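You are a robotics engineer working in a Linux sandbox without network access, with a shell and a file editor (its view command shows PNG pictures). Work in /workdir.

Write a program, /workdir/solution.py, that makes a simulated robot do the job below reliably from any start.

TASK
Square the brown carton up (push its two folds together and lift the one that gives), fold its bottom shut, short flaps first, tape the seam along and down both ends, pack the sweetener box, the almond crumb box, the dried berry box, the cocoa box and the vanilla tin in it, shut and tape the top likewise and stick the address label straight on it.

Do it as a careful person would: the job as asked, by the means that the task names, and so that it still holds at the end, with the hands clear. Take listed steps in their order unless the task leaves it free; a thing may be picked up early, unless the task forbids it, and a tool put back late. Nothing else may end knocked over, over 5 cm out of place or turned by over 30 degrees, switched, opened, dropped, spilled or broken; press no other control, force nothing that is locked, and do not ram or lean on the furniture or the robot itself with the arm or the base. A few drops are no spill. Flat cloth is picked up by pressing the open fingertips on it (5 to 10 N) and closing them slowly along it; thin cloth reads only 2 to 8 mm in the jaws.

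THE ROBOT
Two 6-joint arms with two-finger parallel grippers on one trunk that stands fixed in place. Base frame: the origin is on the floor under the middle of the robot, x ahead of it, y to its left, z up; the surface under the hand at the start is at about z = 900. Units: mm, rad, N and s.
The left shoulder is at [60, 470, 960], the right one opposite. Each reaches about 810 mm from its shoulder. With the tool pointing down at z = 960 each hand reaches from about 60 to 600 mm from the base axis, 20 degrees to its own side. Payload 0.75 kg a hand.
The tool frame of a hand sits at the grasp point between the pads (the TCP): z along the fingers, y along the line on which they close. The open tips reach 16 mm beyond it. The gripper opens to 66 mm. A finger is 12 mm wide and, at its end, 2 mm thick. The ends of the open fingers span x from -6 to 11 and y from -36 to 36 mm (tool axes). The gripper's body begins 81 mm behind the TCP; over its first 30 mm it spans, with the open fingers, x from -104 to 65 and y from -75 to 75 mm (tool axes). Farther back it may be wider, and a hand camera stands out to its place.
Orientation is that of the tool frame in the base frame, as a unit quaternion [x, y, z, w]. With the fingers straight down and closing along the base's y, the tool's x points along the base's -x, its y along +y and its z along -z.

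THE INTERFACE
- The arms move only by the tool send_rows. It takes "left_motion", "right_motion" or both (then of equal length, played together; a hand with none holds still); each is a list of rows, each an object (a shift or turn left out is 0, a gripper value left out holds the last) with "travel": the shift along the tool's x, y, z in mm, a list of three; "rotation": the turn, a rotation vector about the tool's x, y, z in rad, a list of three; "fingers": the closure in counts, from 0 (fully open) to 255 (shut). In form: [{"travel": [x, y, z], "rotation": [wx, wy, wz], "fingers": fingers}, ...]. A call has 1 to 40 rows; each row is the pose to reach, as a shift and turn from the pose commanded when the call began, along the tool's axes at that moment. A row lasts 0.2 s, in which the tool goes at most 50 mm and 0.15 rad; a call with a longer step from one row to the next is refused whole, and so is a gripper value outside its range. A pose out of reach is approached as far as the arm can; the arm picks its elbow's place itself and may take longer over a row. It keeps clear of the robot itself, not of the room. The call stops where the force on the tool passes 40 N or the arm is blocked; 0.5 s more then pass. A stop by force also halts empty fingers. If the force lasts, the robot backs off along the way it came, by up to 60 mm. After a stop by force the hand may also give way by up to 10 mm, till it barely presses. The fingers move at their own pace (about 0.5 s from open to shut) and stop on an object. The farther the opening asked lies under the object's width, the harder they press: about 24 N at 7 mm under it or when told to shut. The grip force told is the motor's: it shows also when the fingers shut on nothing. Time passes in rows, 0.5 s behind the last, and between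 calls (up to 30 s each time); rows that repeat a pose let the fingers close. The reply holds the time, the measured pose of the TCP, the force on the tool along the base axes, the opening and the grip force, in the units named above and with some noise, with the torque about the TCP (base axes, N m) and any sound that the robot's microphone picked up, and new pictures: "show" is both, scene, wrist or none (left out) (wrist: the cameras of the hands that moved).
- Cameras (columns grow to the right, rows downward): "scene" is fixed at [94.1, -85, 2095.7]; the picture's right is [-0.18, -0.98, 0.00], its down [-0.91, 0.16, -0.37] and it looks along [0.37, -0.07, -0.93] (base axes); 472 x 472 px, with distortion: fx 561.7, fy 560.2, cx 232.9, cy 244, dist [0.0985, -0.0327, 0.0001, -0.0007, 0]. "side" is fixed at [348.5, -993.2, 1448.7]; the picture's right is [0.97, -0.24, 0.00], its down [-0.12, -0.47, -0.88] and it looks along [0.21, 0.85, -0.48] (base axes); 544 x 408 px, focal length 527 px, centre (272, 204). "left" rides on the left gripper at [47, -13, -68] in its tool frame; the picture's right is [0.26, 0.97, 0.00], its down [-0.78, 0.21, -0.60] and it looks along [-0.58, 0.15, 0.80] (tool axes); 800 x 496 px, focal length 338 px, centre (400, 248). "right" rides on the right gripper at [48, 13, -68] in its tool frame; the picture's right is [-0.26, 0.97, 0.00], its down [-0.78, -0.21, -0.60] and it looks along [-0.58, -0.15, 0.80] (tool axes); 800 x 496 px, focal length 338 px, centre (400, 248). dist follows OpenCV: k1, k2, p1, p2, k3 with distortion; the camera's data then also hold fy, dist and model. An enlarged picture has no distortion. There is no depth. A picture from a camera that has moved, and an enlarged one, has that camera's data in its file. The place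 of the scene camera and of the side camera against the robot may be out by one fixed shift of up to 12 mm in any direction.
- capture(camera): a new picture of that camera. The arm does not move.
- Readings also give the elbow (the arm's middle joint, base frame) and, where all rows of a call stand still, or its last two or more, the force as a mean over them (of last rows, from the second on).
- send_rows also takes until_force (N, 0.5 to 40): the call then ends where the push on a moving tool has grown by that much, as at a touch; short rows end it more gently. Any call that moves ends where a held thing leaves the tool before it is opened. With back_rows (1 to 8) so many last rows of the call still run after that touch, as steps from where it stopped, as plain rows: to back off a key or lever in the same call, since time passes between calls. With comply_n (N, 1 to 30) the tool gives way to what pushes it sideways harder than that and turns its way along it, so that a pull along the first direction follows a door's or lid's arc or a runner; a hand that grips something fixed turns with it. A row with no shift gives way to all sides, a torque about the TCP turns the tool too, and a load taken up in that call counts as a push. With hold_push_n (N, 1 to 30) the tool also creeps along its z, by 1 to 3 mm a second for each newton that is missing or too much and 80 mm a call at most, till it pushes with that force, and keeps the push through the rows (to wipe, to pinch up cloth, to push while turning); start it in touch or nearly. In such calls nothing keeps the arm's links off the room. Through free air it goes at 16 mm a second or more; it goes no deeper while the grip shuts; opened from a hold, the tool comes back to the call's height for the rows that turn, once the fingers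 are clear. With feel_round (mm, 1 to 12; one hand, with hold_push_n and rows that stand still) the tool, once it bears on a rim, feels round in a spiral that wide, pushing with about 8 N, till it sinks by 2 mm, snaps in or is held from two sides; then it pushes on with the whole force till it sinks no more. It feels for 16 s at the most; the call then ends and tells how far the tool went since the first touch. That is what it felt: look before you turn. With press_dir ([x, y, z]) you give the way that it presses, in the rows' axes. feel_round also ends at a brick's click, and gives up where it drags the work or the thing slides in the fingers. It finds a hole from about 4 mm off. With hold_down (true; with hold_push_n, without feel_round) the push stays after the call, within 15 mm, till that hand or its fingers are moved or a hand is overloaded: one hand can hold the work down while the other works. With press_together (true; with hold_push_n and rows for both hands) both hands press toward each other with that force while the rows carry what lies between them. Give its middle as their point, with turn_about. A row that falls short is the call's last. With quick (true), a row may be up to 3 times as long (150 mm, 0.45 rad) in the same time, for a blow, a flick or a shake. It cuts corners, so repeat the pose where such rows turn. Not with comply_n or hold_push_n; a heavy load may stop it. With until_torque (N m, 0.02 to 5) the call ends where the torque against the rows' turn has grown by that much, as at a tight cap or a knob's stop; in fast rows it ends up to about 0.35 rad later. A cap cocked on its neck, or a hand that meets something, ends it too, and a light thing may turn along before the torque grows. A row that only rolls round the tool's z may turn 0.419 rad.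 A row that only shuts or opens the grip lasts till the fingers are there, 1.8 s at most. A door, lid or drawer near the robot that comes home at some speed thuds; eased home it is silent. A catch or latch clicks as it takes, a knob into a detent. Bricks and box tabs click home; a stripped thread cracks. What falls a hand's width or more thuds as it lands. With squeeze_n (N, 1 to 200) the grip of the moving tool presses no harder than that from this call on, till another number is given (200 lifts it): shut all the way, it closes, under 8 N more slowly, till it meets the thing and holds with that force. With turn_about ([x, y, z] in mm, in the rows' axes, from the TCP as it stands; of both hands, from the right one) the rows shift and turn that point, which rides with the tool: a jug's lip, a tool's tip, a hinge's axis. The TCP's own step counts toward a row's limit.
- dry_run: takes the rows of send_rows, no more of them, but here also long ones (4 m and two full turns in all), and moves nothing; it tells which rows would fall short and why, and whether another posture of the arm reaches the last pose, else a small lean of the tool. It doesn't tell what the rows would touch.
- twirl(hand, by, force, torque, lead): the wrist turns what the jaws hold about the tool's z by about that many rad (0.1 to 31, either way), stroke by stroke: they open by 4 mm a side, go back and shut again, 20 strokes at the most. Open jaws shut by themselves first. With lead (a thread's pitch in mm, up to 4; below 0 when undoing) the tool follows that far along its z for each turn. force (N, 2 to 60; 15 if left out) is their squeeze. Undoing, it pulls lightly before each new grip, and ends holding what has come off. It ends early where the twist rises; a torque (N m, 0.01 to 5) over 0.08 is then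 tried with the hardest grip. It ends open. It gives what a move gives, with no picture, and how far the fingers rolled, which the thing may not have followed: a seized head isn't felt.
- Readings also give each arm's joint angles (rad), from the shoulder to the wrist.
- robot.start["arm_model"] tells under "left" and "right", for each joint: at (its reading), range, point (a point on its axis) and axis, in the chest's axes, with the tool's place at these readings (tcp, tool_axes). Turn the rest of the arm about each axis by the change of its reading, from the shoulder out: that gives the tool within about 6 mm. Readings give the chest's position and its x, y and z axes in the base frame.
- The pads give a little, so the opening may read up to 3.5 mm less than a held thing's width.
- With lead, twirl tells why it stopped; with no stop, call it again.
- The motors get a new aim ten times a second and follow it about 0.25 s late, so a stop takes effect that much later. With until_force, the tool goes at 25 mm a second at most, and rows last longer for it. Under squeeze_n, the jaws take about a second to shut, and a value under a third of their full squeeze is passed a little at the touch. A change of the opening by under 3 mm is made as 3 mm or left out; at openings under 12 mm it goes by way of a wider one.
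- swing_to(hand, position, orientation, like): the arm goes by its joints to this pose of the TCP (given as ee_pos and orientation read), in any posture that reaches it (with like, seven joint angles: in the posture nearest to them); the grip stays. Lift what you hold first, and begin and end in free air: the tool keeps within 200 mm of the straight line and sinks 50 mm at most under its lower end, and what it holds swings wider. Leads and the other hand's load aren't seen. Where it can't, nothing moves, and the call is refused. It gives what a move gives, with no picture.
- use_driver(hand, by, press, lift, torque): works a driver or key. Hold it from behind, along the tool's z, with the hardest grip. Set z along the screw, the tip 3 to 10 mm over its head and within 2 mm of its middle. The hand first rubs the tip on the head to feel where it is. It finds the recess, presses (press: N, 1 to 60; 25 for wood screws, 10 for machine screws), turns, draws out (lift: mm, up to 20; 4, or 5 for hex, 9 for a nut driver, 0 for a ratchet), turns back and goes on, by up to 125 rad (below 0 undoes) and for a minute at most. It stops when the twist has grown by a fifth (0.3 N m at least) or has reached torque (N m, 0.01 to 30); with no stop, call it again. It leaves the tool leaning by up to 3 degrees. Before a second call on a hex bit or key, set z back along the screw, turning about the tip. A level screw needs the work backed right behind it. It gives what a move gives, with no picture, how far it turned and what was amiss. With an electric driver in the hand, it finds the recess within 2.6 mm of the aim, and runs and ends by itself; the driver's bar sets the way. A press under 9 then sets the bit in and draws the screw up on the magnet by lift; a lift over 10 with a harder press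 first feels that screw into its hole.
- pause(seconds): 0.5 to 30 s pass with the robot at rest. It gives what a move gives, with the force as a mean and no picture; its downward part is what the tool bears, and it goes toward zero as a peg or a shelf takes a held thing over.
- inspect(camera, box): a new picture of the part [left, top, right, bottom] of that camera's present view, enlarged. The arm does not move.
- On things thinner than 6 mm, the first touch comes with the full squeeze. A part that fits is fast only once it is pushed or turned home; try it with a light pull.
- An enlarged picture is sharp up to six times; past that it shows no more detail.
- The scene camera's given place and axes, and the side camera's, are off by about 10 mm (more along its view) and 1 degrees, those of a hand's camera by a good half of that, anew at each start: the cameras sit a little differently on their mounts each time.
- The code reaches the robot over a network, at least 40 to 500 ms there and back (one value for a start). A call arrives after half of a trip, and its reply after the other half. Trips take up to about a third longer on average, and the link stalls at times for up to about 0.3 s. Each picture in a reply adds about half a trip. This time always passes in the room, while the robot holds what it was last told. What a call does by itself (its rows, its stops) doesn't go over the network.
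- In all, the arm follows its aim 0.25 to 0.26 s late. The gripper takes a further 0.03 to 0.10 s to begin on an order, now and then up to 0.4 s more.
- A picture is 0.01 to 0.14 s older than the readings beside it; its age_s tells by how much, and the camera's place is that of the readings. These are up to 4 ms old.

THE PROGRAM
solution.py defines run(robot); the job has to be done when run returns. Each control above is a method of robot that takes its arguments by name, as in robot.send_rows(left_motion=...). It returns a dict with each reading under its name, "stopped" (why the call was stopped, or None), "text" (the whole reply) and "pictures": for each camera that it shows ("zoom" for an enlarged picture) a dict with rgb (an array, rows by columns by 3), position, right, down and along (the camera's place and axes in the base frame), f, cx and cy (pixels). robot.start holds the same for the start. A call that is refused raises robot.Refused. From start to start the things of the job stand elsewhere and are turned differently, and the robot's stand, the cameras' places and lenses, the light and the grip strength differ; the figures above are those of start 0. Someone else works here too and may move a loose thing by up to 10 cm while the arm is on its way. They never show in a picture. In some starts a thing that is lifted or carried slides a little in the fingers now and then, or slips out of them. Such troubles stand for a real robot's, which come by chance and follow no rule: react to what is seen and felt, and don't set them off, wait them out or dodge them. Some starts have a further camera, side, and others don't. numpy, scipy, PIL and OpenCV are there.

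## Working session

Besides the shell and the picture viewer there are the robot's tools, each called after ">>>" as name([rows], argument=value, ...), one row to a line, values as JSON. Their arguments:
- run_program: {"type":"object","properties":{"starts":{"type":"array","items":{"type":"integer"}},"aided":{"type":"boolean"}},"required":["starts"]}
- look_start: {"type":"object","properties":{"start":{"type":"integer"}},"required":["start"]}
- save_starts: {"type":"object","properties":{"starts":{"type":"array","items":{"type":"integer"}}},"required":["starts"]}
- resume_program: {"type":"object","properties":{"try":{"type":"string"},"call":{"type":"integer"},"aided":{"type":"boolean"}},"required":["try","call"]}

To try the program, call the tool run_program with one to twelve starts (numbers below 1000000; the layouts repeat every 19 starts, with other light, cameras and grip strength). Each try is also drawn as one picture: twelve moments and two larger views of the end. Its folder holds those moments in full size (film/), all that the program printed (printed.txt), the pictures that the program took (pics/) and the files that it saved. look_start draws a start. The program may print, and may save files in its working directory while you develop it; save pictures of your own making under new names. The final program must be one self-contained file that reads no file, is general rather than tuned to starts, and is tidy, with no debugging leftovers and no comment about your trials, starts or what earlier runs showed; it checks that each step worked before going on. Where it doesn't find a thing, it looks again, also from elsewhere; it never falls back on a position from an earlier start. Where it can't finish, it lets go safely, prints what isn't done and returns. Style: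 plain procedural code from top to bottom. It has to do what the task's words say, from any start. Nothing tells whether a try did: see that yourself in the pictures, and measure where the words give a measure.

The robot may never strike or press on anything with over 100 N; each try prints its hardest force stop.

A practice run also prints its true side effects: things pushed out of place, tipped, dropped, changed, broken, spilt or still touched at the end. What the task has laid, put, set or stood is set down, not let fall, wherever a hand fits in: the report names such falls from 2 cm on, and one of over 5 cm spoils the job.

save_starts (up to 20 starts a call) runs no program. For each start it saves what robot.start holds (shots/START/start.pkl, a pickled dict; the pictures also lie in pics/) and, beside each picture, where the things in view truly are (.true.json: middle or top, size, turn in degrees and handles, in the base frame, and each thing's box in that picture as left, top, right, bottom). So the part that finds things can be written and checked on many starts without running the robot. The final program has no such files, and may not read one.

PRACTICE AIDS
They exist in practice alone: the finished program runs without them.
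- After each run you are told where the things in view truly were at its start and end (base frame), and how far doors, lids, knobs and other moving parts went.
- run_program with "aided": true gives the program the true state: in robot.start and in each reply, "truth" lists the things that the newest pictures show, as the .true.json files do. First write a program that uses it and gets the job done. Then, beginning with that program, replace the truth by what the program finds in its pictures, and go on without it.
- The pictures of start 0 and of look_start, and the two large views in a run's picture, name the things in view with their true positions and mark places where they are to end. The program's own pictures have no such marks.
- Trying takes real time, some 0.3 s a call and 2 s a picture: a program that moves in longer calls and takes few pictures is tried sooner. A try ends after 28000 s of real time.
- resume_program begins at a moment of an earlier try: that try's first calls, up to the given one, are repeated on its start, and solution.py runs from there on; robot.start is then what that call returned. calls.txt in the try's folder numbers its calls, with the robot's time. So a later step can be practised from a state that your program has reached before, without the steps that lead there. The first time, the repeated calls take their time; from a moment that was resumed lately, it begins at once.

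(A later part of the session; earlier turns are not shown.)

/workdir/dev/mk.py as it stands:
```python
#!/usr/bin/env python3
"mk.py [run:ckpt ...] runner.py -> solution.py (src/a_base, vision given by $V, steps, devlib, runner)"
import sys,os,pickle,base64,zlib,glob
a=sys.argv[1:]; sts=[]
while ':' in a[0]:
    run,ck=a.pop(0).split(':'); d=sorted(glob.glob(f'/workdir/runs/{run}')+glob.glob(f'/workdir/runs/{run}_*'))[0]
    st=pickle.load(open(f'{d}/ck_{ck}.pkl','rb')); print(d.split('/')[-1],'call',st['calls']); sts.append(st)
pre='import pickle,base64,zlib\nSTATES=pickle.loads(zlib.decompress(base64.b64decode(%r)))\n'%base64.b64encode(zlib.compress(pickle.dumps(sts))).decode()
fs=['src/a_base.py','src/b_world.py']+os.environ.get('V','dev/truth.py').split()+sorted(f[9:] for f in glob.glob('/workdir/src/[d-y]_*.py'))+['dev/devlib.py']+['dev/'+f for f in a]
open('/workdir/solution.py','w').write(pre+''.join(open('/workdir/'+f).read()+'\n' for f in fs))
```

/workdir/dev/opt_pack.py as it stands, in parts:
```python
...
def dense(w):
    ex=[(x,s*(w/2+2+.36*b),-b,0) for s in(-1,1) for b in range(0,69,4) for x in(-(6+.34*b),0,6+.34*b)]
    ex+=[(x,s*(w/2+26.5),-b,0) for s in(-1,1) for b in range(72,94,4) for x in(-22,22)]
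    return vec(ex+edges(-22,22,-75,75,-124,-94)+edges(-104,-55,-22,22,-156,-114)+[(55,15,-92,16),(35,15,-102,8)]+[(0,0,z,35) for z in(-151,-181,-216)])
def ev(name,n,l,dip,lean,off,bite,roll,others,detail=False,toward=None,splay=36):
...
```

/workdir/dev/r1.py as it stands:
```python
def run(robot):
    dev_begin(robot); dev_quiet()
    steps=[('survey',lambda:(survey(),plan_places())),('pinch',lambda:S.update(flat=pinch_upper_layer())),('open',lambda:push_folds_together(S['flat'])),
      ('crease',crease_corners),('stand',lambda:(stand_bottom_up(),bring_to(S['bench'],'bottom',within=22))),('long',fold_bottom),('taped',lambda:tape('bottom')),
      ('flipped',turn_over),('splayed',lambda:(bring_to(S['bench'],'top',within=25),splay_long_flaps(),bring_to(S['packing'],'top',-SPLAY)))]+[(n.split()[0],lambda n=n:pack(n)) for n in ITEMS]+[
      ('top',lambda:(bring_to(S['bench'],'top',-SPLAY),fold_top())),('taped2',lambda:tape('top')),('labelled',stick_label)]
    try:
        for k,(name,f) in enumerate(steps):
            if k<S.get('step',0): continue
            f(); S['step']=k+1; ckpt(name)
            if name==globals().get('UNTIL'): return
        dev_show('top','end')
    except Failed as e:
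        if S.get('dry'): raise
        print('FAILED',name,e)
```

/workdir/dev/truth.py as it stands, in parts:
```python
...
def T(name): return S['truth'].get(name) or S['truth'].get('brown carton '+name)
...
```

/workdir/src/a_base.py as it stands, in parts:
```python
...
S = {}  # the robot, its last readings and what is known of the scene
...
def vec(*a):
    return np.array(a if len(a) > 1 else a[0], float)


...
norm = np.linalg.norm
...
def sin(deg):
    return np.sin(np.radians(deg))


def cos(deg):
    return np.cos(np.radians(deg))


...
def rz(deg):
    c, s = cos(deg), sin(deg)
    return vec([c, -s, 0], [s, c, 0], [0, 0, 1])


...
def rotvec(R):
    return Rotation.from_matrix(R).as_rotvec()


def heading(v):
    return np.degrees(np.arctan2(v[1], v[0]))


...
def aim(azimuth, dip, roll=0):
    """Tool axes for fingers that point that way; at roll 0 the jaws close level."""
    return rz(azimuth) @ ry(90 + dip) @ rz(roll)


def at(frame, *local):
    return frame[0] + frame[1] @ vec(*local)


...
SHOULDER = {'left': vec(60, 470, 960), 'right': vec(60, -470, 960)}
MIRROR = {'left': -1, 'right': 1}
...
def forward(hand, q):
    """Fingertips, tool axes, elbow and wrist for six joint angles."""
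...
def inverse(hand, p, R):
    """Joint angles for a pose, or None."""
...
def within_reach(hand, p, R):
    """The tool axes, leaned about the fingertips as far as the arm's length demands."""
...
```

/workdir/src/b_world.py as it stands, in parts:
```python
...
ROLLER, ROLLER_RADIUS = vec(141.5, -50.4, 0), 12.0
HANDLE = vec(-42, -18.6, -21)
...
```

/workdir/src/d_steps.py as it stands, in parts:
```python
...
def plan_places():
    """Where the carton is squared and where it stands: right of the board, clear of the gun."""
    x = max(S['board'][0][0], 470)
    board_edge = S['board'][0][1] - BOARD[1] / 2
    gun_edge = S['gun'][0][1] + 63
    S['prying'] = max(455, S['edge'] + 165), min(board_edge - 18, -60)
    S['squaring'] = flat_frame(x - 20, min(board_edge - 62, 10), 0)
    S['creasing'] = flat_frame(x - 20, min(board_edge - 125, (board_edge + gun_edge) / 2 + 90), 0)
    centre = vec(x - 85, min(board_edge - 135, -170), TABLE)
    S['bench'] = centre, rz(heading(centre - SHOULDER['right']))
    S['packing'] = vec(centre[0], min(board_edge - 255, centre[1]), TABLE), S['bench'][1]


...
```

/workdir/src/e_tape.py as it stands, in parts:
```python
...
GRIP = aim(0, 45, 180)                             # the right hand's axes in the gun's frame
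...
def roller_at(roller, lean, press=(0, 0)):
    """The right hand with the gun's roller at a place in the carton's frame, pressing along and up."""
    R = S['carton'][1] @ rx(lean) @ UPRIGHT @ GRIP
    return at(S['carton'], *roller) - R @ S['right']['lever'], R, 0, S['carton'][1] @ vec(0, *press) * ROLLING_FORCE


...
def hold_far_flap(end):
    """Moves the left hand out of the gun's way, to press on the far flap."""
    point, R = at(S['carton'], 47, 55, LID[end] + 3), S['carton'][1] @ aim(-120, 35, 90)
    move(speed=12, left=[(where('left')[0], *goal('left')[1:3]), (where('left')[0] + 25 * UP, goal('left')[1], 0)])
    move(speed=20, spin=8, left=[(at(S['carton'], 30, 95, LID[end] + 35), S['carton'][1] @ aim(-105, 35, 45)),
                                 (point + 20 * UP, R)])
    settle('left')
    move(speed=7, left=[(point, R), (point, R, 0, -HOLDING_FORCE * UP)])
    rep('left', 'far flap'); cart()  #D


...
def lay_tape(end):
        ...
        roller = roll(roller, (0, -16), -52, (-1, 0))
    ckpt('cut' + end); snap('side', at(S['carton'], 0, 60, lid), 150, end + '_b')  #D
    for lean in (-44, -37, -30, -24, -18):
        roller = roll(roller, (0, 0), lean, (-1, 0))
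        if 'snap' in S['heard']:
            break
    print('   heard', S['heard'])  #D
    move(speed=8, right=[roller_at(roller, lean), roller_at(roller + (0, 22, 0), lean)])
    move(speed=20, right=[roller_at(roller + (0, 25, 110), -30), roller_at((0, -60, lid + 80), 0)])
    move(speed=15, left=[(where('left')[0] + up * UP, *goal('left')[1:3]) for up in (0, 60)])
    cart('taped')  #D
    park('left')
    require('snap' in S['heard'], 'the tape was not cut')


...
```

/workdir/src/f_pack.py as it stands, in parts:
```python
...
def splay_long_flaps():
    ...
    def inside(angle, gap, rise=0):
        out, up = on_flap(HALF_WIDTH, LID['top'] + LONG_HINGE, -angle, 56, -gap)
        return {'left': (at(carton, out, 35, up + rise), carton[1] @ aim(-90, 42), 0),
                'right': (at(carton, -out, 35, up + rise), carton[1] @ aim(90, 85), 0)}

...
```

```bash
cd /workdir; sed -i "s/at(carton, out, 35, up + rise), carton\[1\] @ aim(-90, 42)/at(carton, out, 45, up + rise), carton[1] @ aim(-100, 44)/; s/at(carton, -out, 35, up + rise)/at(carton, -out, 45, up + rise)/" src/f_pack.py
cat > dev/tp4.py <<'E'
exec(open('dev/opt_pack.py').read().split("def ev(")[0]); exec(open('src/e_tape.py').read())
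from scipy.spatial import cKDTree
def gunpts():
    P=[(37+54*cos(a),9+54*sin(a),z) for a in range(0,360,10) for z in(-29,0,29)]+[(141.5+14*cos(a),-50.4+14*sin(a),z) for a in range(0,360,30) for z in(-29,0,29)]
    P+=[(x,y,z) for x in range(-153,-30,8) for y in(-30,-7) for z in(-17,17)]+[(x,y,z) for x in range(40,140,8) for y in(-50,-20) for z in(-29,29)]
    return vec(P)
def pts(h,p,R,w):
    R=within_reach(h,p,R); P=np.vstack([dense(w)[:-5],[(55,15*MIRROR[h],-92,16)],[(0,0,z,35) for z in(-151,-181,-216)]]); P[:,:3]=p+P[:,:3]@R.T
    q=inverse(h,p,R)
    if q is None: return None
    _,_,e,wr=forward(h,q); return np.vstack([P,[[*(wr+(e-wr)*t),38] for t in np.linspace(.1,1,8)]])
def dist(A,B): 
    D=np.linalg.norm(A[:,None,:3]-B[None,:,:3],axis=2)-A[:,None,3]-B[None,:,3]; return D.min()
S['right']={'lever':GRIP.T@(ROLLER-HANDLE)}
def rightpts(r,le):
    p,R=roller_at(r,le)[:2]; A=pts('right',p,R,22); G=within_reach('right',p,R)@GRIP.T; g=p+(gunpts()-HANDLE)@G.T
    return np.vstack([A[::2],A[-12:],np.c_[g,np.zeros(len(g))]])
for c in((385,-245),(435,-180),(385,-170)):
 for lid in(171,101):
  c3=vec(*c,900); S['carton']=K=(c3,rz(heading(c3-SHOULDER['right'])))
  L=pts('left',at(K,0,68,lid+3),K[1]@aim(-90,35),32)
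  print(c,lid,'seam',[round(dist(L[::2],rightpts((0,l,lid+12),le))) for l,le in((-7,-12),(14,-20),(24,-20),(14,-10))])
  Rs=[rightpts(r,le) for r,le in(((0,35,lid+12),-28),((0,55,lid+12),-36),((0,76,lid+12),-44),((0,100,lid+12),-52),((0,117,lid-20),-52),((0,117,lid-58),-52),((0,120,lid-58),-30),((0,124,lid-58),-18),((0,145,lid+50),-30))]
  for n,l,az,dip,roll in((47,55,-120,35,90),(50,55,-128,30,90),(50,65,-128,35,90),(52,65,-135,30,90),(50,65,-128,35,60),(50,65,-128,35,0)):
    p=at(K,n,l,lid+3); R=K[1]@aim(az,dip,roll); L=pts('left',p,R,0)
    if L is None: print('  none'); continue
    print('    ',n,l,az,dip,roll,'lean %.0f'%np.degrees(norm(rotvec(R.T@within_reach('left',p,R)))),[round(dist(L[::2],A)) for A in Rs],'q',inverse('left',p,within_reach('left',p,R))[3:])
E
python3 dev/tp4.py
```

```text
(385, -245) 171 seam [59, 39, 30, 38]
     47 55 -120 35 90 lean 5 [16, 12, 13, 8, 11, 6, 13, 12, 14] q [ 0.5  0.8 -2.2]
     50 55 -128 30 90 lean 5 [19, 17, 17, 22, 10, 2, 19, 18, 25] q [ 0.8  0.9 -2.5]
     50 65 -128 35 90 lean 6 [25, 16, 16, 18, 12, 4, 18, 16, 18] q [ 0.7  0.9 -2.4]
     52 65 -135 30 90 lean 7 [27, 18, 18, 22, 31, 18, 22, 20, 22] q [ 0.9  0.9 -2.6]
     50 65 -128 35 60 lean 6 [24, 16, 16, 7, 4, 11, 14, 17, 3] q [ 0.7  0.9 -1.9]
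     50 65 -128 35 0 lean 6 [23, 18, 18, 2, 7, 12, 2, 14, 16] q [ 0.7  0.9 -0.8]
(385, -245) 101 seam [59, 39, 30, 38]
     47 55 -120 35 90 lean 0 [16, 12, 13, 2, 8, 8, 4, 13, 15] q [ 0.6  0.8 -2.3]
     50 55 -128 30 90 lean 0 [19, 17, 17, 22, 11, 12, 20, 18, 33] q [ 0.8  0.9 -2.6]
     50 65 -128 35 90 lean 0 [26, 16, 16, 19, 12, 6, 19, 16, 26] q [ 0.7  1.  -2.5]
     52 65 -135 30 90 lean 1 [28, 18, 18, 23, 32, 26, 23, 20, 37] q [ 0.9  1.  -2.7]
     50 65 -128 35 60 lean 0 [24, 16, 16, 4, 5, 8, 5, 18, 11] q [ 0.7  1.  -2. ]
     50 65 -128 35 0 lean 0 [23, 18, 17, 4, 17, 20, 7, 10, 3] q [ 0.7  1.  -0.9]
(435, -180) 171 seam [59, 39, 30, 38]
     47 55 -120 35 90 lean 0 [16, 12, 13, 2, 8, 8, 4, 13, 1] q [ 0.6  1.  -2.3]
     50 55 -128 30 90 lean 0 [19, 17, 17, 16, 11, 12, 20, 18, 6] q [ 0.8  1.  -2.5]
     50 65 -128 35 90 lean 0 [26, 16, 16, 14, 12, 6, 19, 16, 2] q [ 0.7  1.1 -2.5]
     52 65 -135 30 90 lean 0 [28, 18, 18, 17, 32, 27, 23, 20, 11] q [ 0.9  1.1 -2.6]
     50 65 -128 35 60 lean 0 [24, 16, 16, 5, 5, 8, 5, 18, 3] q [ 0.7  1.1 -1.9]
     50 65 -128 35 0 lean 0 [23, 18, 17, 3, 17, 20, 7, 10, 3] q [ 0.7  1.1 -0.9]
(435, -180) 101 seam [59, 39, 30, 38]
     47 55 -120 35 90 lean 0 [16, 12, 13, 2, 8, 8, 4, 13, 14] q [ 0.7  0.8 -2.5]
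     50 55 -128 30 90 lean 0 [19, 17, 17, 22, 11, 12, 20, 18, 31] q [ 0.9  0.8 -2.8]
     50 65 -128 35 90 lean 0 [26, 16, 16, 19, 12, 6, 19, 16, 24] q [ 0.8  0.9 -2.7]
     52 65 -135 30 90 lean 0 [28, 18, 18, 23, 32, 27, 23, 20, 35] q [ 1.   1.  -2.9]
     50 65 -128 35 60 lean 0 [24, 16, 16, 4, 5, 8, 5, 18, 10] q [ 0.8  0.9 -2.1]
     50 65 -128 35 0 lean 0 [23, 18, 17, 4, 17, 20, 7, 10, 3] q [ 0.8  0.9 -1.1]
(385, -170) 171 seam [59, 39, 30, 38]
     47 55 -120 35 90 lean 0 [16, 12, 13, 2, 8, 8, 4, 13, 6] q [ 0.5  0.7 -2.2]
     50 55 -128 30 90 lean 0 [19, 17, 17, 22, 11, 12, 20, 18, 15] q [ 0.8  0.7 -2.6]
     50 65 -128 35 90 lean 0 [26, 16, 16, 19, 12, 6, 19, 16, 8] q [ 0.7  0.8 -2.4]
     52 65 -135 30 90 lean 0 [28, 18, 18, 23, 32, 27, 23, 20, 19] q [ 0.9  0.9 -2.7]
     50 65 -128 35 60 lean 0 [24, 16, 16, 4, 5, 8, 5, 18, 4] q [ 0.7  0.8 -1.9]
     50 65 -128 35 0 lean 0 [23, 18, 17, 4, 17, 20, 7, 10, 6] q [ 0.7  0.8 -0.9]
(385, -170) 101 seam [59, 39, 30, 38]
     47 55 -120 35 90 lean 0 [16, 12, 13, 2, 8, 8, 4, 13, 15] q [ 0.7  0.5 -2.4]
     50 55 -128 30 90 lean 0 [19, 17, 17, 22, 11, 12, 20, 18, 33] q [ 1.   0.6 -2.8]
     50 65 -128 35 90 lean 0 [26, 16, 16, 19, 12, 6, 19, 16, 26] q [ 0.8  0.7 -2.7]
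     52 65 -135 30 90 lean 0 [28, 18, 18, 23, 32, 27, 23, 20, 37] q [ 1.1  0.7 -3. ]
     50 65 -128 35 60 lean 0 [24, 16, 16, 4, 5, 8, 5, 18, 11] q [ 0.8  0.7 -2.1]
     50 65 -128 35 0 lean 0 [23, 18, 17, 4, 17, 20, 7, 10, 3] q [ 0.8  0.7 -1.1]
```

```bash
cd /workdir; sed -i "s/at(S\['carton'\], 47, 55, LID\[end\] + 3), S\['carton'\]\[1\] @ aim(-120, 35, 90)/at(S['carton'], 52, 65, LID[end] + 3), S['carton'][1] @ aim(-134, 31, 84)/; s/roller_at(roller + (0, 25, 110), -30), roller_at((0, -60, lid + 80), 0)/roller_at(roller + (-25, 22, 100), -25), roller_at((0, -60, lid + 70), 0)/" src/e_tape.py; python3 dev/mk.py r1.py; (python3 dev/dry.py 0 1 7 > /tmp/d1.txt & python3 dev/dry.py 6 8 10 > /tmp/d2.txt; wait); cat /tmp/d1.txt /tmp/d2.txt; for s in 0 1 2 3 4 5 6 7 8 9 10 11 12 14 15; do ls shots/$s/pics | grep -q side && echo -n "$s "; done
```

```text
0 398 calls 1127s ok squeeze_short_/rlean=10 take_gun/rtable=4 lay_tape/rlean=9 splay_long_fla/llean=11 pick/llean=7 pick/lalmon=8 relay/llean=11 pick/rlean=11 peel_label/lfeeder=7
1 372 calls 1063s ok take_gun/rtable=4 lay_tape/llean=7 splay_long_fla/llean=15 pick/llean=8 pick/lalmon=8 relay/llean=12 pick/rlean=10 peel_label/lfeeder=7
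7 390 calls 1110s ok take_gun/rtable=4 lay_tape/llean=7 splay_long_fla/llean=15 pick/llean=8 pick/lalmon=8 relay/llean=12 pick/rlean=10 peel_label/lfeeder=7
6 247 calls 686s FAIL Failed('the vanilla tin is out of reach')
     relay: hand, way, grip, spot = plan_relay(name, S[name], things)
     plan_relay: raise Failed(f'the {name} is out of reach') take_gun/rtable=4 turn_over/rgun=-6
8 372 calls 1063s ok take_gun/rtable=4 hold_seam/llean=7 hold_far_flap/llean=9 lay_tape/llean=7 splay_long_fla/llean=19 pick/lalmon=8 relay/llean=10 pick/rlean=9 peel_label/lfeeder=7
10 392 calls 1100s ok take_gun/rtable=4 pick/llean=9 peel_label/lfeeder=7
0 1 2 3 4 5 6 7 8 9 10 11 12 14 15 
```

```bash
cd /workdir; sed -i "s/min(board_edge - 255, centre\[1\])/min(board_edge - 255, -240)/" src/d_steps.py; python3 dev/mk.py r1.py; python3 dev/dry.py 6
```

```text
6 398 calls 1108s ok take_gun/rtable=4 turn_over/rgun=-6 relay/llean=10 pick/rlean=8 peel_label/lfeeder=7
```

>>> run_program(starts=[0,1,6,7,10,15], aided=true)

```text
start 0: the program ran to its end; ended at 335 s after 138 calls; force stops 1, the hardest at 40 N; side effects: parcel is still touched; parcel gun is still touched; picture: runs/062_start0/film.png
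truly, at the start (base frame, mm): brown carton middle [514.0, -238.0, 902.0], turned -83.0 degrees; sweetener box middle [610.0, 70.0, 932.0], turned -90.0 degrees; brown carton inside top [473.0, -243.0, 976.0], turned -83.0 degrees; almond crumb box middle [610.0, -10.0, 932.0], turned -90.0 degrees; dried berry box middle [435.0, 125.0, 931.0], turned -90.0 degrees; cocoa box middle [435.0, 215.0, 931.0], turned -90.0 degrees; vanilla tin middle [450.0, 30.0, 934.0], turned -90.0 degrees; address label middle [571.0, 200.0, 989.0], turned -90.0 degrees; brown carton left bottom flap middle [430.0, -216.0, 908.0], turned to 0.0 degrees (shut 90.0, open 0.0); brown carton front bottom flap middle [430.0, -248.0, 902.0], turned to 0.0 degrees (shut 90.0, open 0.0); brown carton left wall middle [511.0, -206.0, 908.0], turned to 2.0 degrees (shut 90.0, open 0.0); brown carton back bottom flap middle [447.0, -392.0, 911.0], turned to 0.0 degrees (shut 90.0, open 0.0); brown carton left top flap middle [591.0, -197.0, 908.0], turned to 0.0 degrees (shut 90.0, open 0.0); brown carton right bottom flap middle [455.0, -424.0, 904.0], turned to -0.0 degrees (shut 90.0, open 0.0); brown carton front top flap middle [599.0, -228.0, 902.0], turned to 0.0 degrees (shut 90.0, open 0.0); brown carton back wall middle [531.0, -382.0, 911.0], turned to 178.0 degrees (shut 90.0, open 0.0)
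truly, at the end (base frame, mm): brown carton middle [165.0, 3.0, 840.0], turned -90.0 degrees; sweetener box middle [610.0, 70.0, 932.0], turned -90.0 degrees; brown carton inside top [163.0, 3.0, 925.0], turned -90.0 degrees; almond crumb box middle [610.0, -10.0, 932.0], turned -90.0 degrees; dried berry box middle [432.0, 158.0, 931.0], turned -43.0 degrees; cocoa box middle [435.0, 216.0, 931.0], turned -90.0 degrees; vanilla tin middle [491.0, 174.0, 934.0], turned -95.0 degrees; address label middle [571.0, 200.0, 989.0], turned -90.0 degrees; red tape gun middle [226.0, 54.0, 1201.0], turned -58.0 degrees; brown carton back bottom flap middle [166.0, -15.0, 1019.0], turned to -17.7 degrees (shut 90.0, open 0.0); brown carton back wall middle [234.0, -15.0, 970.0], turned to 97.2 degrees (shut 90.0, open 0.0); brown carton left bottom flap middle [128.0, 100.0, 943.0], turned to 1.0 degrees (shut 90.0, open 0.0); brown carton left wall middle [200.0, 100.0, 905.0], turned to 82.8 degrees (shut 90.0, open 0.0); brown carton back top flap middle [309.0, -15.0, 930.0], turned to 0.5 degrees (shut 90.0, open 0.0); brown carton left top flap middle [272.0, 100.0, 867.0], turned to 1.0 degrees (shut 90.0, open 0.0); brown carton right bottom flap middle [134.0, -94.0, 942.0], turned to 32.3 degrees (shut 90.0, open 0.0)
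truly, parts that move: brown carton left bottom flap turns from 90 (shut) to 0 (open) degrees: 0 at the start, -2.9 to 12.5 on the way, 1 at the end; brown carton front bottom flap turns from 90 (shut) to 0 (open) degrees: 0 at the start, -2.9 to 2.5 on the way, 0.8 at the end; brown carton left wall turns from 90 (shut) to 0 (open) degrees: 2 at the start, 2 to 135 on the way, 82.8 at the end; brown carton back bottom flap turns from 90 (shut) to 0 (open) degrees: 0 at the start, -35.7 to 4.7 on the way, -17.7 at the end; brown carton left top flap turns from 90 (shut) to 0 (open) degrees: 0 at the start, -0.6 to 1.1 on the way, 1 at the end; brown carton right bottom flap turns from 90 (shut) to 0 (open) degrees: -0 at the start, -0.1 to 58.3 on the way, 32.3 at the end; brown carton front top flap turns from 90 (shut) to 0 (open) degrees: 0 at the start, 0 to 3.2 on the way, 0.8 at the end; brown carton back wall turns from 90 (shut) to 0 (open) degrees: 178 at the start, 45 to 178 on the way, 97.2 at the end
  STOP 75 stopped in row 6 (right hand): the force on the tool passed its limit at 40 N (the readings are from after the stop); the commanded pose is now the measured one
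FAILED taped the tape did not stick

start 1: the program ran to its end; ended at 63 s after 33 calls; force stops 2, the hardest at 40 N; side effects: parcel left is still touched; parcel back bottom is still touched; picture: runs/062_start1/film.png
truly, at the start (base frame, mm): brown carton middle [464.0, -244.0, 902.0], turned -109.0 degrees; sweetener box middle [560.0, 20.0, 932.0], turned -90.0 degrees; brown carton inside top [424.0, -230.0, 976.0], turned -109.0 degrees; almond crumb box middle [560.0, -60.0, 932.0], turned -90.0 degrees; dried berry box middle [385.0, 75.0, 931.0], turned -90.0 degrees; cocoa box middle [385.0, 165.0, 931.0], turned -90.0 degrees; vanilla tin middle [400.0, -20.0, 934.0], turned -90.0 degrees; address label middle [521.0, 150.0, 989.0], turned -90.0 degrees; brown carton left bottom flap middle [398.0, -187.0, 908.0], turned to 0.0 degrees (shut 90.0, open 0.0); brown carton front bottom flap middle [383.0, -216.0, 902.0], turned to 0.0 degrees (shut 90.0, open 0.0); brown carton left wall middle [474.0, -213.0, 908.0], turned to 2.0 degrees (shut 90.0, open 0.0); brown carton back bottom flap middle [336.0, -353.0, 911.0], turned to 0.0 degrees (shut 90.0, open 0.0); brown carton right bottom flap middle [329.0, -385.0, 904.0], turned to -0.0 degrees (shut 90.0, open 0.0); brown carton back wall middle [416.0, -381.0, 911.0], turned to 178.0 degrees (shut 90.0, open 0.0); beater middle [656.0, 659.0, 1045.0], turned 1.0 degrees; back left ring key middle [644.0, 459.0, 903.0], slid to -0.0 (shut 0.0, open 2.0)
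truly, at the end (base frame, mm): brown carton middle [417.0, -245.0, 953.0], turned -107.0 degrees; sweetener box middle [560.0, 20.0, 932.0], turned -90.0 degrees; brown carton inside top [410.0, -240.0, 1038.0], turned -107.0 degrees; almond crumb box middle [560.0, -60.0, 932.0], turned -90.0 degrees; dried berry box middle [385.0, 75.0, 931.0], turned -90.0 degrees; cocoa box middle [385.0, 165.0, 931.0], turned -90.0 degrees; vanilla tin middle [400.0, -20.0, 934.0], turned -90.0 degrees; address label middle [521.0, 150.0, 989.0], turned -90.0 degrees; brown carton back bottom flap middle [363.0, -322.0, 1099.0], turned to -7.0 degrees (shut 90.0, open 0.0); brown carton left bottom flap middle [387.0, -172.0, 1036.0], turned to 1.2 degrees (shut 90.0, open 0.0); brown carton left wall middle [458.0, -194.0, 1004.0], turned to 49.0 degrees (shut 90.0, open 0.0); brown carton front bottom flap middle [343.0, -221.0, 988.0], turned to -0.5 degrees (shut 90.0, open 0.0); brown carton back wall middle [434.0, -346.0, 1060.0], turned to 131.0 degrees (shut 90.0, open 0.0); brown carton right bottom flap middle [324.0, -374.0, 1042.0], turned to -0.1 degrees (shut 90.0, open 0.0); brown carton left top flap middle [528.0, -216.0, 971.0], turned to -1.1 degrees (shut 90.0, open 0.0); brown carton front top flap middle [491.0, -269.0, 919.0], turned to 1.4 degrees (shut 90.0, open 0.0)
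truly, parts that move: brown carton left bottom flap turns from 90 (shut) to 0 (open) degrees: 0 at the start, 0 to 10.7 on the way, 1.2 at the end; brown carton front bottom flap turns from 90 (shut) to 0 (open) degrees: 0 at the start, -0.6 to 0 on the way, -0.5 at the end; brown carton left wall turns from 90 (shut) to 0 (open) degrees: 2 at the start, 2 to 74.3 on the way, 49 at the end; brown carton back bottom flap turns from 90 (shut) to 0 (open) degrees: 0 at the start, -26.6 to 0 on the way, -7 at the end; brown carton right bottom flap turns from 90 (shut) to 0 (open) degrees: -0 at the start, -0.1 to -0 on the way, -0.1 at the end; brown carton back wall turns from 90 (shut) to 0 (open) degrees: 178 at the start, 105.7 to 178 on the way, 131 at the end; back left ring key slides from 0 (shut) to 2 (open) mm: -0 at the start, -0 to -0 on the way, -0 at the end; brown carton back top flap turns from 90 (shut) to 0 (open) degrees: 0 at the start, -1.1 to 0 on the way, -1.1 at the end
  STOP 32 stopped in row 6 (left hand): the force on the tool passed its limit at 40 N (the readings are from after the stop); the commanded pose is now the measured one
  STOP 33 stopped in row 8 (left hand): the force on the tool passed its limit at 40 N (the readings are from after the stop); the commanded pose is now the measured one
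FAILED open the arm was stopped

start 6: the program ran to its end; ended at 127 s after 54 calls; force stops 0; side effects: parcel back bottom is still touched; picture: runs/062_start6/film.png
truly, at the start (base frame, mm): brown carton middle [412.0, -75.0, 902.0], turned -95.0 degrees; sweetener box middle [560.0, 220.0, 932.0], turned -90.0 degrees; brown carton inside top [370.0, -71.0, 976.0], turned -95.0 degrees; almond crumb box middle [560.0, 140.0, 932.0], turned -90.0 degrees; dried berry box middle [385.0, 275.0, 931.0], turned -90.0 degrees; cocoa box middle [385.0, 365.0, 931.0], turned -90.0 degrees; vanilla tin middle [400.0, 180.0, 934.0], turned -90.0 degrees; address label middle [521.0, 350.0, 989.0], turned -90.0 degrees; pastry board middle [470.0, 265.0, 907.0], turned -90.0 degrees; red tape gun middle [467.0, -423.0, 929.0], turned 0.0 degrees; brown carton left bottom flap middle [334.0, -35.0, 908.0], turned to 0.0 degrees (shut 90.0, open 0.0); label feeder middle [547.0, 350.0, 951.0], turned -90.0 degrees; brown carton right bottom flap middle [316.0, -245.0, 904.0], turned to -0.0 degrees (shut 90.0, open 0.0); brown carton right wall middle [397.0, -252.0, 904.0], turned to 2.0 degrees (shut 90.0, open 0.0); brown carton back bottom flap middle [315.0, -212.0, 911.0], turned to 0.0 degrees (shut 90.0, open 0.0); brown carton left wall middle [415.0, -43.0, 908.0], turned to 2.0 degrees (shut 90.0, open 0.0)
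truly, at the end (base frame, mm): brown carton middle [366.0, -263.0, 1041.0], turned -68.0 degrees; sweetener box middle [560.0, 220.0, 932.0], turned -90.0 degrees; brown carton inside top [389.0, -187.0, 1074.0], turned -68.0 degrees; almond crumb box middle [560.0, 140.0, 932.0], turned -90.0 degrees; dried berry box middle [385.0, 275.0, 931.0], turned -90.0 degrees; cocoa box middle [385.0, 365.0, 931.0], turned -90.0 degrees; vanilla tin middle [400.0, 180.0, 934.0], turned -90.0 degrees; address label middle [521.0, 350.0, 989.0], turned -90.0 degrees; brown carton back bottom flap middle [415.0, -142.0, 1157.0], turned to -5.6 degrees (shut 90.0, open 0.0); brown carton left bottom flap middle [344.0, -134.0, 1021.0], turned to -1.0 degrees (shut 90.0, open 0.0); brown carton back wall middle [472.0, -194.0, 1120.0], turned to 113.9 degrees (shut 90.0, open 0.0); brown carton left wall middle [400.0, -181.0, 987.0], turned to 66.1 degrees (shut 90.0, open 0.0); brown carton front bottom flap middle [308.0, -213.0, 1078.0], turned to 1.1 degrees (shut 90.0, open 0.0); brown carton right bottom flap middle [381.0, -228.0, 1209.0], turned to 0.0 degrees (shut 90.0, open 0.0); brown carton left top flap middle [457.0, -229.0, 953.0], turned to 2.0 degrees (shut 90.0, open 0.0); brown carton right wall middle [438.0, -275.0, 1175.0], turned to 66.1 degrees (shut 90.0, open 0.0)
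truly, parts that move: brown carton left bottom flap turns from 90 (shut) to 0 (open) degrees: 0 at the start, -1 to 5 on the way, -1 at the end; brown carton right bottom flap turns from 90 (shut) to 0 (open) degrees: -0 at the start, -0 to -0 on the way, 0 at the end; brown carton right wall turns from 90 (shut) to 0 (open) degrees: 2 at the start, 2 to 66.1 on the way, 66.1 at the end; brown carton back bottom flap turns from 90 (shut) to 0 (open) degrees: 0 at the start, -31.9 to 3.7 on the way, -5.6 at the end; brown carton left wall turns from 90 (shut) to 0 (open) degrees: 2 at the start, 2 to 66.1 on the way, 66.1 at the end; brown carton back wall turns from 90 (shut) to 0 (open) degrees: 178 at the start, 113.9 to 178 on the way, 113.9 at the end; brown carton back top flap turns from 90 (shut) to 0 (open) degrees: 0 at the start, 0 to 0 on the way, 0 at the end; brown carton front top flap turns from 90 (shut) to 0 (open) degrees: 0 at the start, 0 to 1.5 on the way, 1.4 at the end
FAILED stand the right hand met nothing below it

start 7: the program ran to its end; ended at 122 s after 73 calls; force stops 2, the hardest at 40 N; side effects: parcel back bottom is still touched; picture: runs/062_start7/film.png
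truly, at the start (base frame, mm): brown carton middle [412.0, -304.0, 902.0], turned -60.0 degrees; sweetener box middle [560.0, 20.0, 932.0], turned -90.0 degrees; brown carton inside top [375.0, -325.0, 976.0], turned -60.0 degrees; almond crumb box middle [560.0, -60.0, 932.0], turned -90.0 degrees; dried berry box middle [385.0, 75.0, 931.0], turned -90.0 degrees; cocoa box middle [385.0, 165.0, 931.0], turned -90.0 degrees; vanilla tin middle [400.0, -20.0, 934.0], turned -90.0 degrees; address label middle [521.0, 150.0, 989.0], turned -90.0 degrees; brown carton left bottom flap middle [325.0, -316.0, 908.0], turned to 0.0 degrees (shut 90.0, open 0.0); brown carton left wall middle [395.0, -276.0, 908.0], turned to 2.0 degrees (shut 90.0, open 0.0); brown carton front bottom flap middle [338.0, -346.0, 902.0], turned to 0.0 degrees (shut 90.0, open 0.0); brown carton left top flap middle [466.0, -235.0, 908.0], turned to 0.0 degrees (shut 90.0, open 0.0); beater middle [656.0, 659.0, 1045.0], turned 1.0 degrees; brown carton front top flap middle [486.0, -262.0, 902.0], turned to 0.0 degrees (shut 90.0, open 0.0); brown carton back bottom flap middle [409.0, -472.0, 911.0], turned to 0.0 degrees (shut 90.0, open 0.0); brown carton back wall middle [483.0, -430.0, 911.0], turned to 178.0 degrees (shut 90.0, open 0.0)
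truly, at the end (base frame, mm): brown carton middle [411.0, -254.0, 951.0], turned -101.0 degrees; sweetener box middle [560.0, 20.0, 932.0], turned -90.0 degrees; brown carton inside top [398.0, -246.0, 1035.0], turned -101.0 degrees; almond crumb box middle [560.0, -60.0, 932.0], turned -90.0 degrees; dried berry box middle [385.0, 75.0, 931.0], turned -90.0 degrees; cocoa box middle [385.0, 165.0, 931.0], turned -90.0 degrees; vanilla tin middle [400.0, -20.0, 934.0], turned -90.0 degrees; address label middle [521.0, 150.0, 989.0], turned -90.0 degrees; brown carton back bottom flap middle [360.0, -319.0, 1105.0], turned to -7.9 degrees (shut 90.0, open 0.0); brown carton left wall middle [445.0, -191.0, 1007.0], turned to 55.2 degrees (shut 90.0, open 0.0); brown carton left bottom flap middle [370.0, -175.0, 1033.0], turned to 1.4 degrees (shut 90.0, open 0.0); brown carton front bottom flap middle [333.0, -236.0, 979.0], turned to -0.6 degrees (shut 90.0, open 0.0); brown carton back wall middle [436.0, -337.0, 1071.0], turned to 124.8 degrees (shut 90.0, open 0.0); brown carton left top flap middle [520.0, -207.0, 980.0], turned to -1.3 degrees (shut 90.0, open 0.0); brown carton right bottom flap middle [328.0, -383.0, 1043.0], turned to -0.1 degrees (shut 90.0, open 0.0); brown carton front top flap middle [490.0, -271.0, 924.0], turned to 1.3 degrees (shut 90.0, open 0.0)
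truly, parts that move: brown carton left bottom flap turns from 90 (shut) to 0 (open) degrees: 0 at the start, 0 to 10.8 on the way, 1.4 at the end; brown carton left wall turns from 90 (shut) to 0 (open) degrees: 2 at the start, 2 to 81.1 on the way, 55.2 at the end; brown carton front bottom flap turns from 90 (shut) to 0 (open) degrees: 0 at the start, -0.6 to 0.1 on the way, -0.6 at the end; brown carton left top flap turns from 90 (shut) to 0 (open) degrees: 0 at the start, -1.3 to 0 on the way, -1.3 at the end; brown carton front top flap turns from 90 (shut) to 0 (open) degrees: 0 at the start, 0 to 2.9 on the way, 1.3 at the end; brown carton back bottom flap turns from 90 (shut) to 0 (open) degrees: 0 at the start, -26.3 to 0 on the way, -7.9 at the end; brown carton back wall turns from 90 (shut) to 0 (open) degrees: 178 at the start, 98.9 to 178 on the way, 124.8 at the end; brown carton right bottom flap turns from 90 (shut) to 0 (open) degrees: -0 at the start, -0.1 to -0 on the way, -0.1 at the end
  STOP 72 stopped in row 6 (left hand): the force on the tool passed its limit at 40 N (the readings are from after the stop); the commanded pose is now the measured one
  STOP 73 stopped in row 5 (left hand): the force on the tool passed its limit at 40 N (the readings are from after the stop); the commanded pose is now the measured one
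FAILED open the arm was stopped

start 10: the program ran to its end; ended at 301 s after 125 calls; force stops 0; side effects: parcel back bottom is still touched; parcel gun is still touched; parcel left bottom is still touched; picture: runs/062_start10/film.png
truly, at the start (base frame, mm): brown carton middle [417.0, -149.0, 902.0], turned -79.0 degrees; sweetener box middle [560.0, 120.0, 932.0], turned -90.0 degrees; brown carton inside top [376.0, -157.0, 976.0], turned -79.0 degrees; almond crumb box middle [560.0, 40.0, 932.0], turned -90.0 degrees; dried berry box middle [385.0, 175.0, 931.0], turned -90.0 degrees; cocoa box middle [385.0, 265.0, 931.0], turned -90.0 degrees; vanilla tin middle [400.0, 80.0, 934.0], turned -90.0 degrees; address label middle [521.0, 250.0, 989.0], turned -90.0 degrees; brown carton left bottom flap middle [331.0, -132.0, 908.0], turned to 0.0 degrees (shut 90.0, open 0.0); brown carton front bottom flap middle [334.0, -165.0, 902.0], turned to 0.0 degrees (shut 90.0, open 0.0); brown carton left wall middle [411.0, -117.0, 908.0], turned to 2.0 degrees (shut 90.0, open 0.0); pastry board middle [470.0, 165.0, 907.0], turned -90.0 degrees; label feeder middle [547.0, 250.0, 951.0], turned -90.0 degrees; brown carton left top flap middle [491.0, -101.0, 908.0], turned to 0.0 degrees (shut 90.0, open 0.0); brown carton back bottom flap middle [362.0, -307.0, 911.0], turned to 0.0 degrees (shut 90.0, open 0.0); brown carton front top flap middle [501.0, -132.0, 902.0], turned to 0.0 degrees (shut 90.0, open 0.0)
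truly, at the end (base frame, mm): brown carton middle [117.0, -103.0, 960.0], turned -88.0 degrees; sweetener box middle [560.0, 120.0, 932.0], turned -90.0 degrees; brown carton inside top [170.0, -101.0, 1027.0], turned -88.0 degrees; almond crumb box middle [560.0, 40.0, 932.0], turned -90.0 degrees; dried berry box middle [385.0, 175.0, 931.0], turned -90.0 degrees; cocoa box middle [385.0, 265.0, 931.0], turned -90.0 degrees; vanilla tin middle [400.0, 80.0, 934.0], turned -90.0 degrees; address label middle [521.0, 250.0, 989.0], turned -90.0 degrees; brown carton back bottom flap middle [228.0, -123.0, 1097.0], turned to -11.0 degrees (shut 90.0, open 0.0); brown carton back wall middle [254.0, -123.0, 1016.0], turned to 99.8 degrees (shut 90.0, open 0.0); red tape gun middle [258.0, -147.0, 1182.0], turned -27.0 degrees; brown carton left bottom flap middle [158.0, -41.0, 1035.0], turned to 74.1 degrees (shut 90.0, open 0.0); brown carton right bottom flap middle [157.0, -217.0, 1064.0], turned to 3.6 degrees (shut 90.0, open 0.0); brown carton right wall middle [188.0, -220.0, 989.0], turned to 80.2 degrees (shut 90.0, open 0.0); brown carton left wall middle [183.0, -6.0, 987.0], turned to 80.2 degrees (shut 90.0, open 0.0); brown carton front bottom flap middle [70.0, -103.0, 1027.0], turned to -30.7 degrees (shut 90.0, open 0.0)
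truly, parts that move: brown carton left bottom flap turns from 90 (shut) to 0 (open) degrees: 0 at the start, -1.6 to 74.3 on the way, 74.1 at the end; brown carton front bottom flap turns from 90 (shut) to 0 (open) degrees: 0 at the start, -30.8 to 2.5 on the way, -30.7 at the end; brown carton left wall turns from 90 (shut) to 0 (open) degrees: 2 at the start, 2 to 135 on the way, 80.2 at the end; brown carton left top flap turns from 90 (shut) to 0 (open) degrees: 0 at the start, -1.3 to 0 on the way, -1 at the end; brown carton back bottom flap turns from 90 (shut) to 0 (open) degrees: 0 at the start, -33.6 to 6.2 on the way, -11 at the end; brown carton front top flap turns from 90 (shut) to 0 (open) degrees: 0 at the start, 0 to 4.5 on the way, 1.1 at the end; brown carton right bottom flap turns from 90 (shut) to 0 (open) degrees: -0 at the start, -0 to 14.2 on the way, 3.6 at the end; brown carton right wall turns from 90 (shut) to 0 (open) degrees: 2 at the start, 2 to 93.4 on the way, 80.2 at the end
FAILED taped the tape did not stick

start 15: the program ran to its end; ended at 174 s after 76 calls; force stops 2, the hardest at 40 N; side effects: parcel right bottom is still touched; parcel left bottom is still touched; parcel back bottom is still touched; picture: runs/062_start15/film.png
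truly, at the start (base frame, mm): brown carton middle [474.0, -295.0, 902.0], turned -90.0 degrees; sweetener box middle [560.0, 20.0, 932.0], turned -90.0 degrees; brown carton inside top [432.0, -295.0, 976.0], turned -90.0 degrees; almond crumb box middle [560.0, -60.0, 932.0], turned -90.0 degrees; dried berry box middle [385.0, 75.0, 931.0], turned -90.0 degrees; cocoa box middle [385.0, 165.0, 931.0], turned -90.0 degrees; vanilla tin middle [400.0, -20.0, 934.0], turned -90.0 degrees; address label middle [521.0, 150.0, 989.0], turned -90.0 degrees; brown carton left bottom flap middle [393.0, -262.0, 908.0], turned to 0.0 degrees (shut 90.0, open 0.0); beater middle [656.0, 659.0, 1045.0], turned 1.0 degrees; brown carton front bottom flap middle [389.0, -295.0, 902.0], turned to 0.0 degrees (shut 90.0, open 0.0); brown carton left wall middle [474.0, -262.0, 908.0], turned to 2.0 degrees (shut 90.0, open 0.0); brown carton back bottom flap middle [389.0, -440.0, 911.0], turned to 0.0 degrees (shut 90.0, open 0.0); brown carton right bottom flap middle [393.0, -473.0, 904.0], turned to -0.0 degrees (shut 90.0, open 0.0); brown carton left top flap middle [556.0, -262.0, 908.0], turned to 0.0 degrees (shut 90.0, open 0.0); steel mixing bowl middle [723.0, 554.0, 973.0], turned -90.0 degrees
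truly, at the end (base frame, mm): brown carton middle [316.0, -294.0, 1021.0], turned -38.0 degrees; sweetener box middle [560.0, 20.0, 932.0], turned -90.0 degrees; brown carton inside top [362.0, -235.0, 1063.0], turned -38.0 degrees; almond crumb box middle [560.0, -60.0, 932.0], turned -90.0 degrees; dried berry box middle [385.0, 75.0, 931.0], turned -90.0 degrees; cocoa box middle [385.0, 165.0, 931.0], turned -90.0 degrees; vanilla tin middle [400.0, -20.0, 934.0], turned -90.0 degrees; address label middle [521.0, 150.0, 989.0], turned -90.0 degrees; brown carton right bottom flap middle [444.0, -292.0, 1083.0], turned to 61.5 degrees (shut 90.0, open 0.0); brown carton left bottom flap middle [300.0, -195.0, 1101.0], turned to 14.6 degrees (shut 90.0, open 0.0); brown carton back bottom flap middle [453.0, -197.0, 1100.0], turned to -33.8 degrees (shut 90.0, open 0.0); brown carton right wall middle [462.0, -320.0, 1021.0], turned to 70.3 degrees (shut 90.0, open 0.0); brown carton left wall middle [295.0, -187.0, 1021.0], turned to 70.3 degrees (shut 90.0, open 0.0); brown carton back wall middle [441.0, -213.0, 1021.0], turned to 109.7 degrees (shut 90.0, open 0.0); brown carton front bottom flap middle [315.0, -295.0, 1107.0], turned to -2.6 degrees (shut 90.0, open 0.0); brown carton right top flap middle [462.0, -320.0, 940.0], turned to -0.0 degrees (shut 90.0, open 0.0)
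truly, parts that move: brown carton left bottom flap turns from 90 (shut) to 0 (open) degrees: 0 at the start, -1.1 to 15.7 on the way, 14.6 at the end; brown carton front bottom flap turns from 90 (shut) to 0 (open) degrees: 0 at the start, -3.3 to 2.3 on the way, -2.6 at the end; brown carton left wall turns from 90 (shut) to 0 (open) degrees: 2 at the start, 2 to 135 on the way, 70.3 at the end; brown carton back bottom flap turns from 90 (shut) to 0 (open) degrees: 0 at the start, -33.8 to 8.5 on the way, -33.8 at the end; brown carton right bottom flap turns from 90 (shut) to 0 (open) degrees: -0 at the start, -0 to 61.5 on the way, 61.5 at the end; brown carton left top flap turns from 90 (shut) to 0 (open) degrees: 0 at the start, -1.5 to 0 on the way, -1 at the end; brown carton right wall turns from 90 (shut) to 0 (open) degrees: 2 at the start, 2 to 92.6 on the way, 70.3 at the end; brown carton back wall turns from 90 (shut) to 0 (open) degrees: 178 at the start, 45 to 178 on the way, 109.7 at the end
  STOP 75 stopped in row 6 (right hand): the force on the tool passed its limit at 40 N (the readings are from after the stop); the commanded pose is now the measured one
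  STOP 76 stopped in row 5 (right hand): the force on the tool passed its limit at 40 N (the readings are from after the stop); the commanded pose is now the measured one
FAILED long the arm was stopped
```

```bash
cd /workdir; for s in 1 7; do echo == $s; tail -14 runs/062_start$s/log.txt | cut -c1-140; done; echo == 6; tail -16 runs/062_start6/log.txt | cut -c1-140
```

```text
== 1
12 in r [ 371. -302.  937.] lag [-3.4 -5.4 -4.9] rot 1.3 F [-8 -8 -2] w 65.9
    12  C[ 476 -235  902] y-103 t0 Bb=-6 Bw=178 Lw=2
13 pinch r [ 372. -300.  937.] lag [-2.3 -3.2 -4.6] rot 1.6 F [-8 -4  0] w 4.2
    13  C[ 483 -230  902] y-100 t0 Bb=-27 Bw=178 Lw=2
CKPT pinch 14 t 30.9
    15 placed C[ 451 -258  911] y-88 t4 Bb=-25 Bw=177 Lw=3
28 stop l [ 419. -154.  911.] lag [4.  1.1 4.2] rot 0.7 F [0 3 1] w 0.0
    28  C[ 450 -259  911] y-88 t4 Bb=-25 Bw=177 Lw=3
30 arc r [ 371. -206. 1087.] lag [ 14.5 -14.7  14.3] rot 3.6 F [ 2 -8  6] w 4.5
30  l [ 444. -136.  905.] lag [29.1 18.8 -1.5] rot 2.6 F [1 7 0] w 0.0
    30  C[ 448 -250  916] y-107 t6 Bb=-14 Bw=106 Lb=11 Lw=74
  STOP 32 stopped in row 6 (left hand): the force on the tool passed its limit at 40 N (the readings are from after the stop); the commanded
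  STOP 33 stopped in row 8 (left hand): the force on the tool passed its limit at 40 N (the readings are from after the stop); the commanded
FAILED open the arm was stopped
== 7
51 in r [ 386. -311.  930.] lag [-3.7 -5.9 -4.3] rot 1.2 F [-7 -6  0] w 66.0
    51  C[ 477 -224  902] y-92 t0 Bb=-4 Bw=178 Lw=2
52 pinch r [ 387. -309.  930.] lag [-2.7 -4.5 -4.8] rot 0.9 F [-3 -4  0] w 3.2
    52  C[ 481 -218  902] y-90 t0 Bb=-26 Bw=178 Lw=2
CKPT pinch 53 t 89.6
    54 placed C[ 449 -256  908] y-90 t4 Bb=-21 Bw=178 Lw=2
68 stop l [ 420. -150.  904.] lag [ 5.2  5.2 -1. ] rot 1.2 F [-9 21  0] w 0.0
    68  C[ 450 -262  907] y-91 t4 Bb=-21 Bw=178 Ft=2 Lw=2
70 arc r [ 362. -202. 1069.] lag [  7.9 -13.3   3.4] rot 2.8 F [ -1 -12   0] w 3.6
70  l [ 430. -146.  903.] lag [14.9  9.  -1.8] rot 1.9 F [-4 13  0] w 0.0
    70  C[ 439 -265  911] y-101 t5 Bb=-18 Bw=99 Ft=3 Lb=11 Lw=81
  STOP 72 stopped in row 6 (left hand): the force on the tool passed its limit at 40 N (the readings are from after the stop); the commanded
  STOP 73 stopped in row 5 (left hand): the force on the tool passed its limit at 40 N (the readings are from after the stop); the commanded
FAILED open the arm was stopped
== 6
    24  C[ 461 -176  902] y-88 t0 Bb=-32 Bw=178 Lw=2
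CKPT pinch 25 t 52.8
    26 placed C[452 -98 911] y-90 t5 Bb=-22 Bw=178 Lw=2 Rw=2
36 stop l [415.  12. 914.] lag [0.4 0.3 1.8] rot 0.2 F [-6  8  0] w 0.0
    36  C[452 -96 912] y-90 t5 Bb=-22 Bw=178 Lw=2 Rw=2
38 arc r [ 380.  -18. 1068.] lag [ 10.5 -10.    0.7] rot 2.0 F [ -2 -14  -3] w 2.5
38  l [424.  19. 912.] lag [ 9.1  6.9 -0.2] rot 1.2 F [-2  8  0] w 0.0
    38  C[ 394 -103  943] y-128 t18 Bb=-17 Bw=123 Lb=5 Lw=57
CKPT open 41 t 89.2
    42 leaning C[ 436  -93 1113] y-149 t55 Bb=-7 Bw=144 Lb=2 Lw=36 Rw=36
44 over r [ 375.   46. 1013.] lag [ 7.1 -4.7 35.4] rot 4.2 F [ -4 -11  15] w 7.7
    44  C[399 -51 922] y-145 t11 Bb=4 Bw=121 Fb=6 Lw=59 Rw=59
    45 hang C[ 407 -134  999] y-144 t5 Bb=-3 Bw=137 Lw=43 Rw=43
CKPT crease 45 t 112.1
    46 up C[ 356 -225 1095] y-83 t70 Bb=-3 Bw=147 Lw=33 Rw=33
FAILED stand the right hand met nothing below it
```

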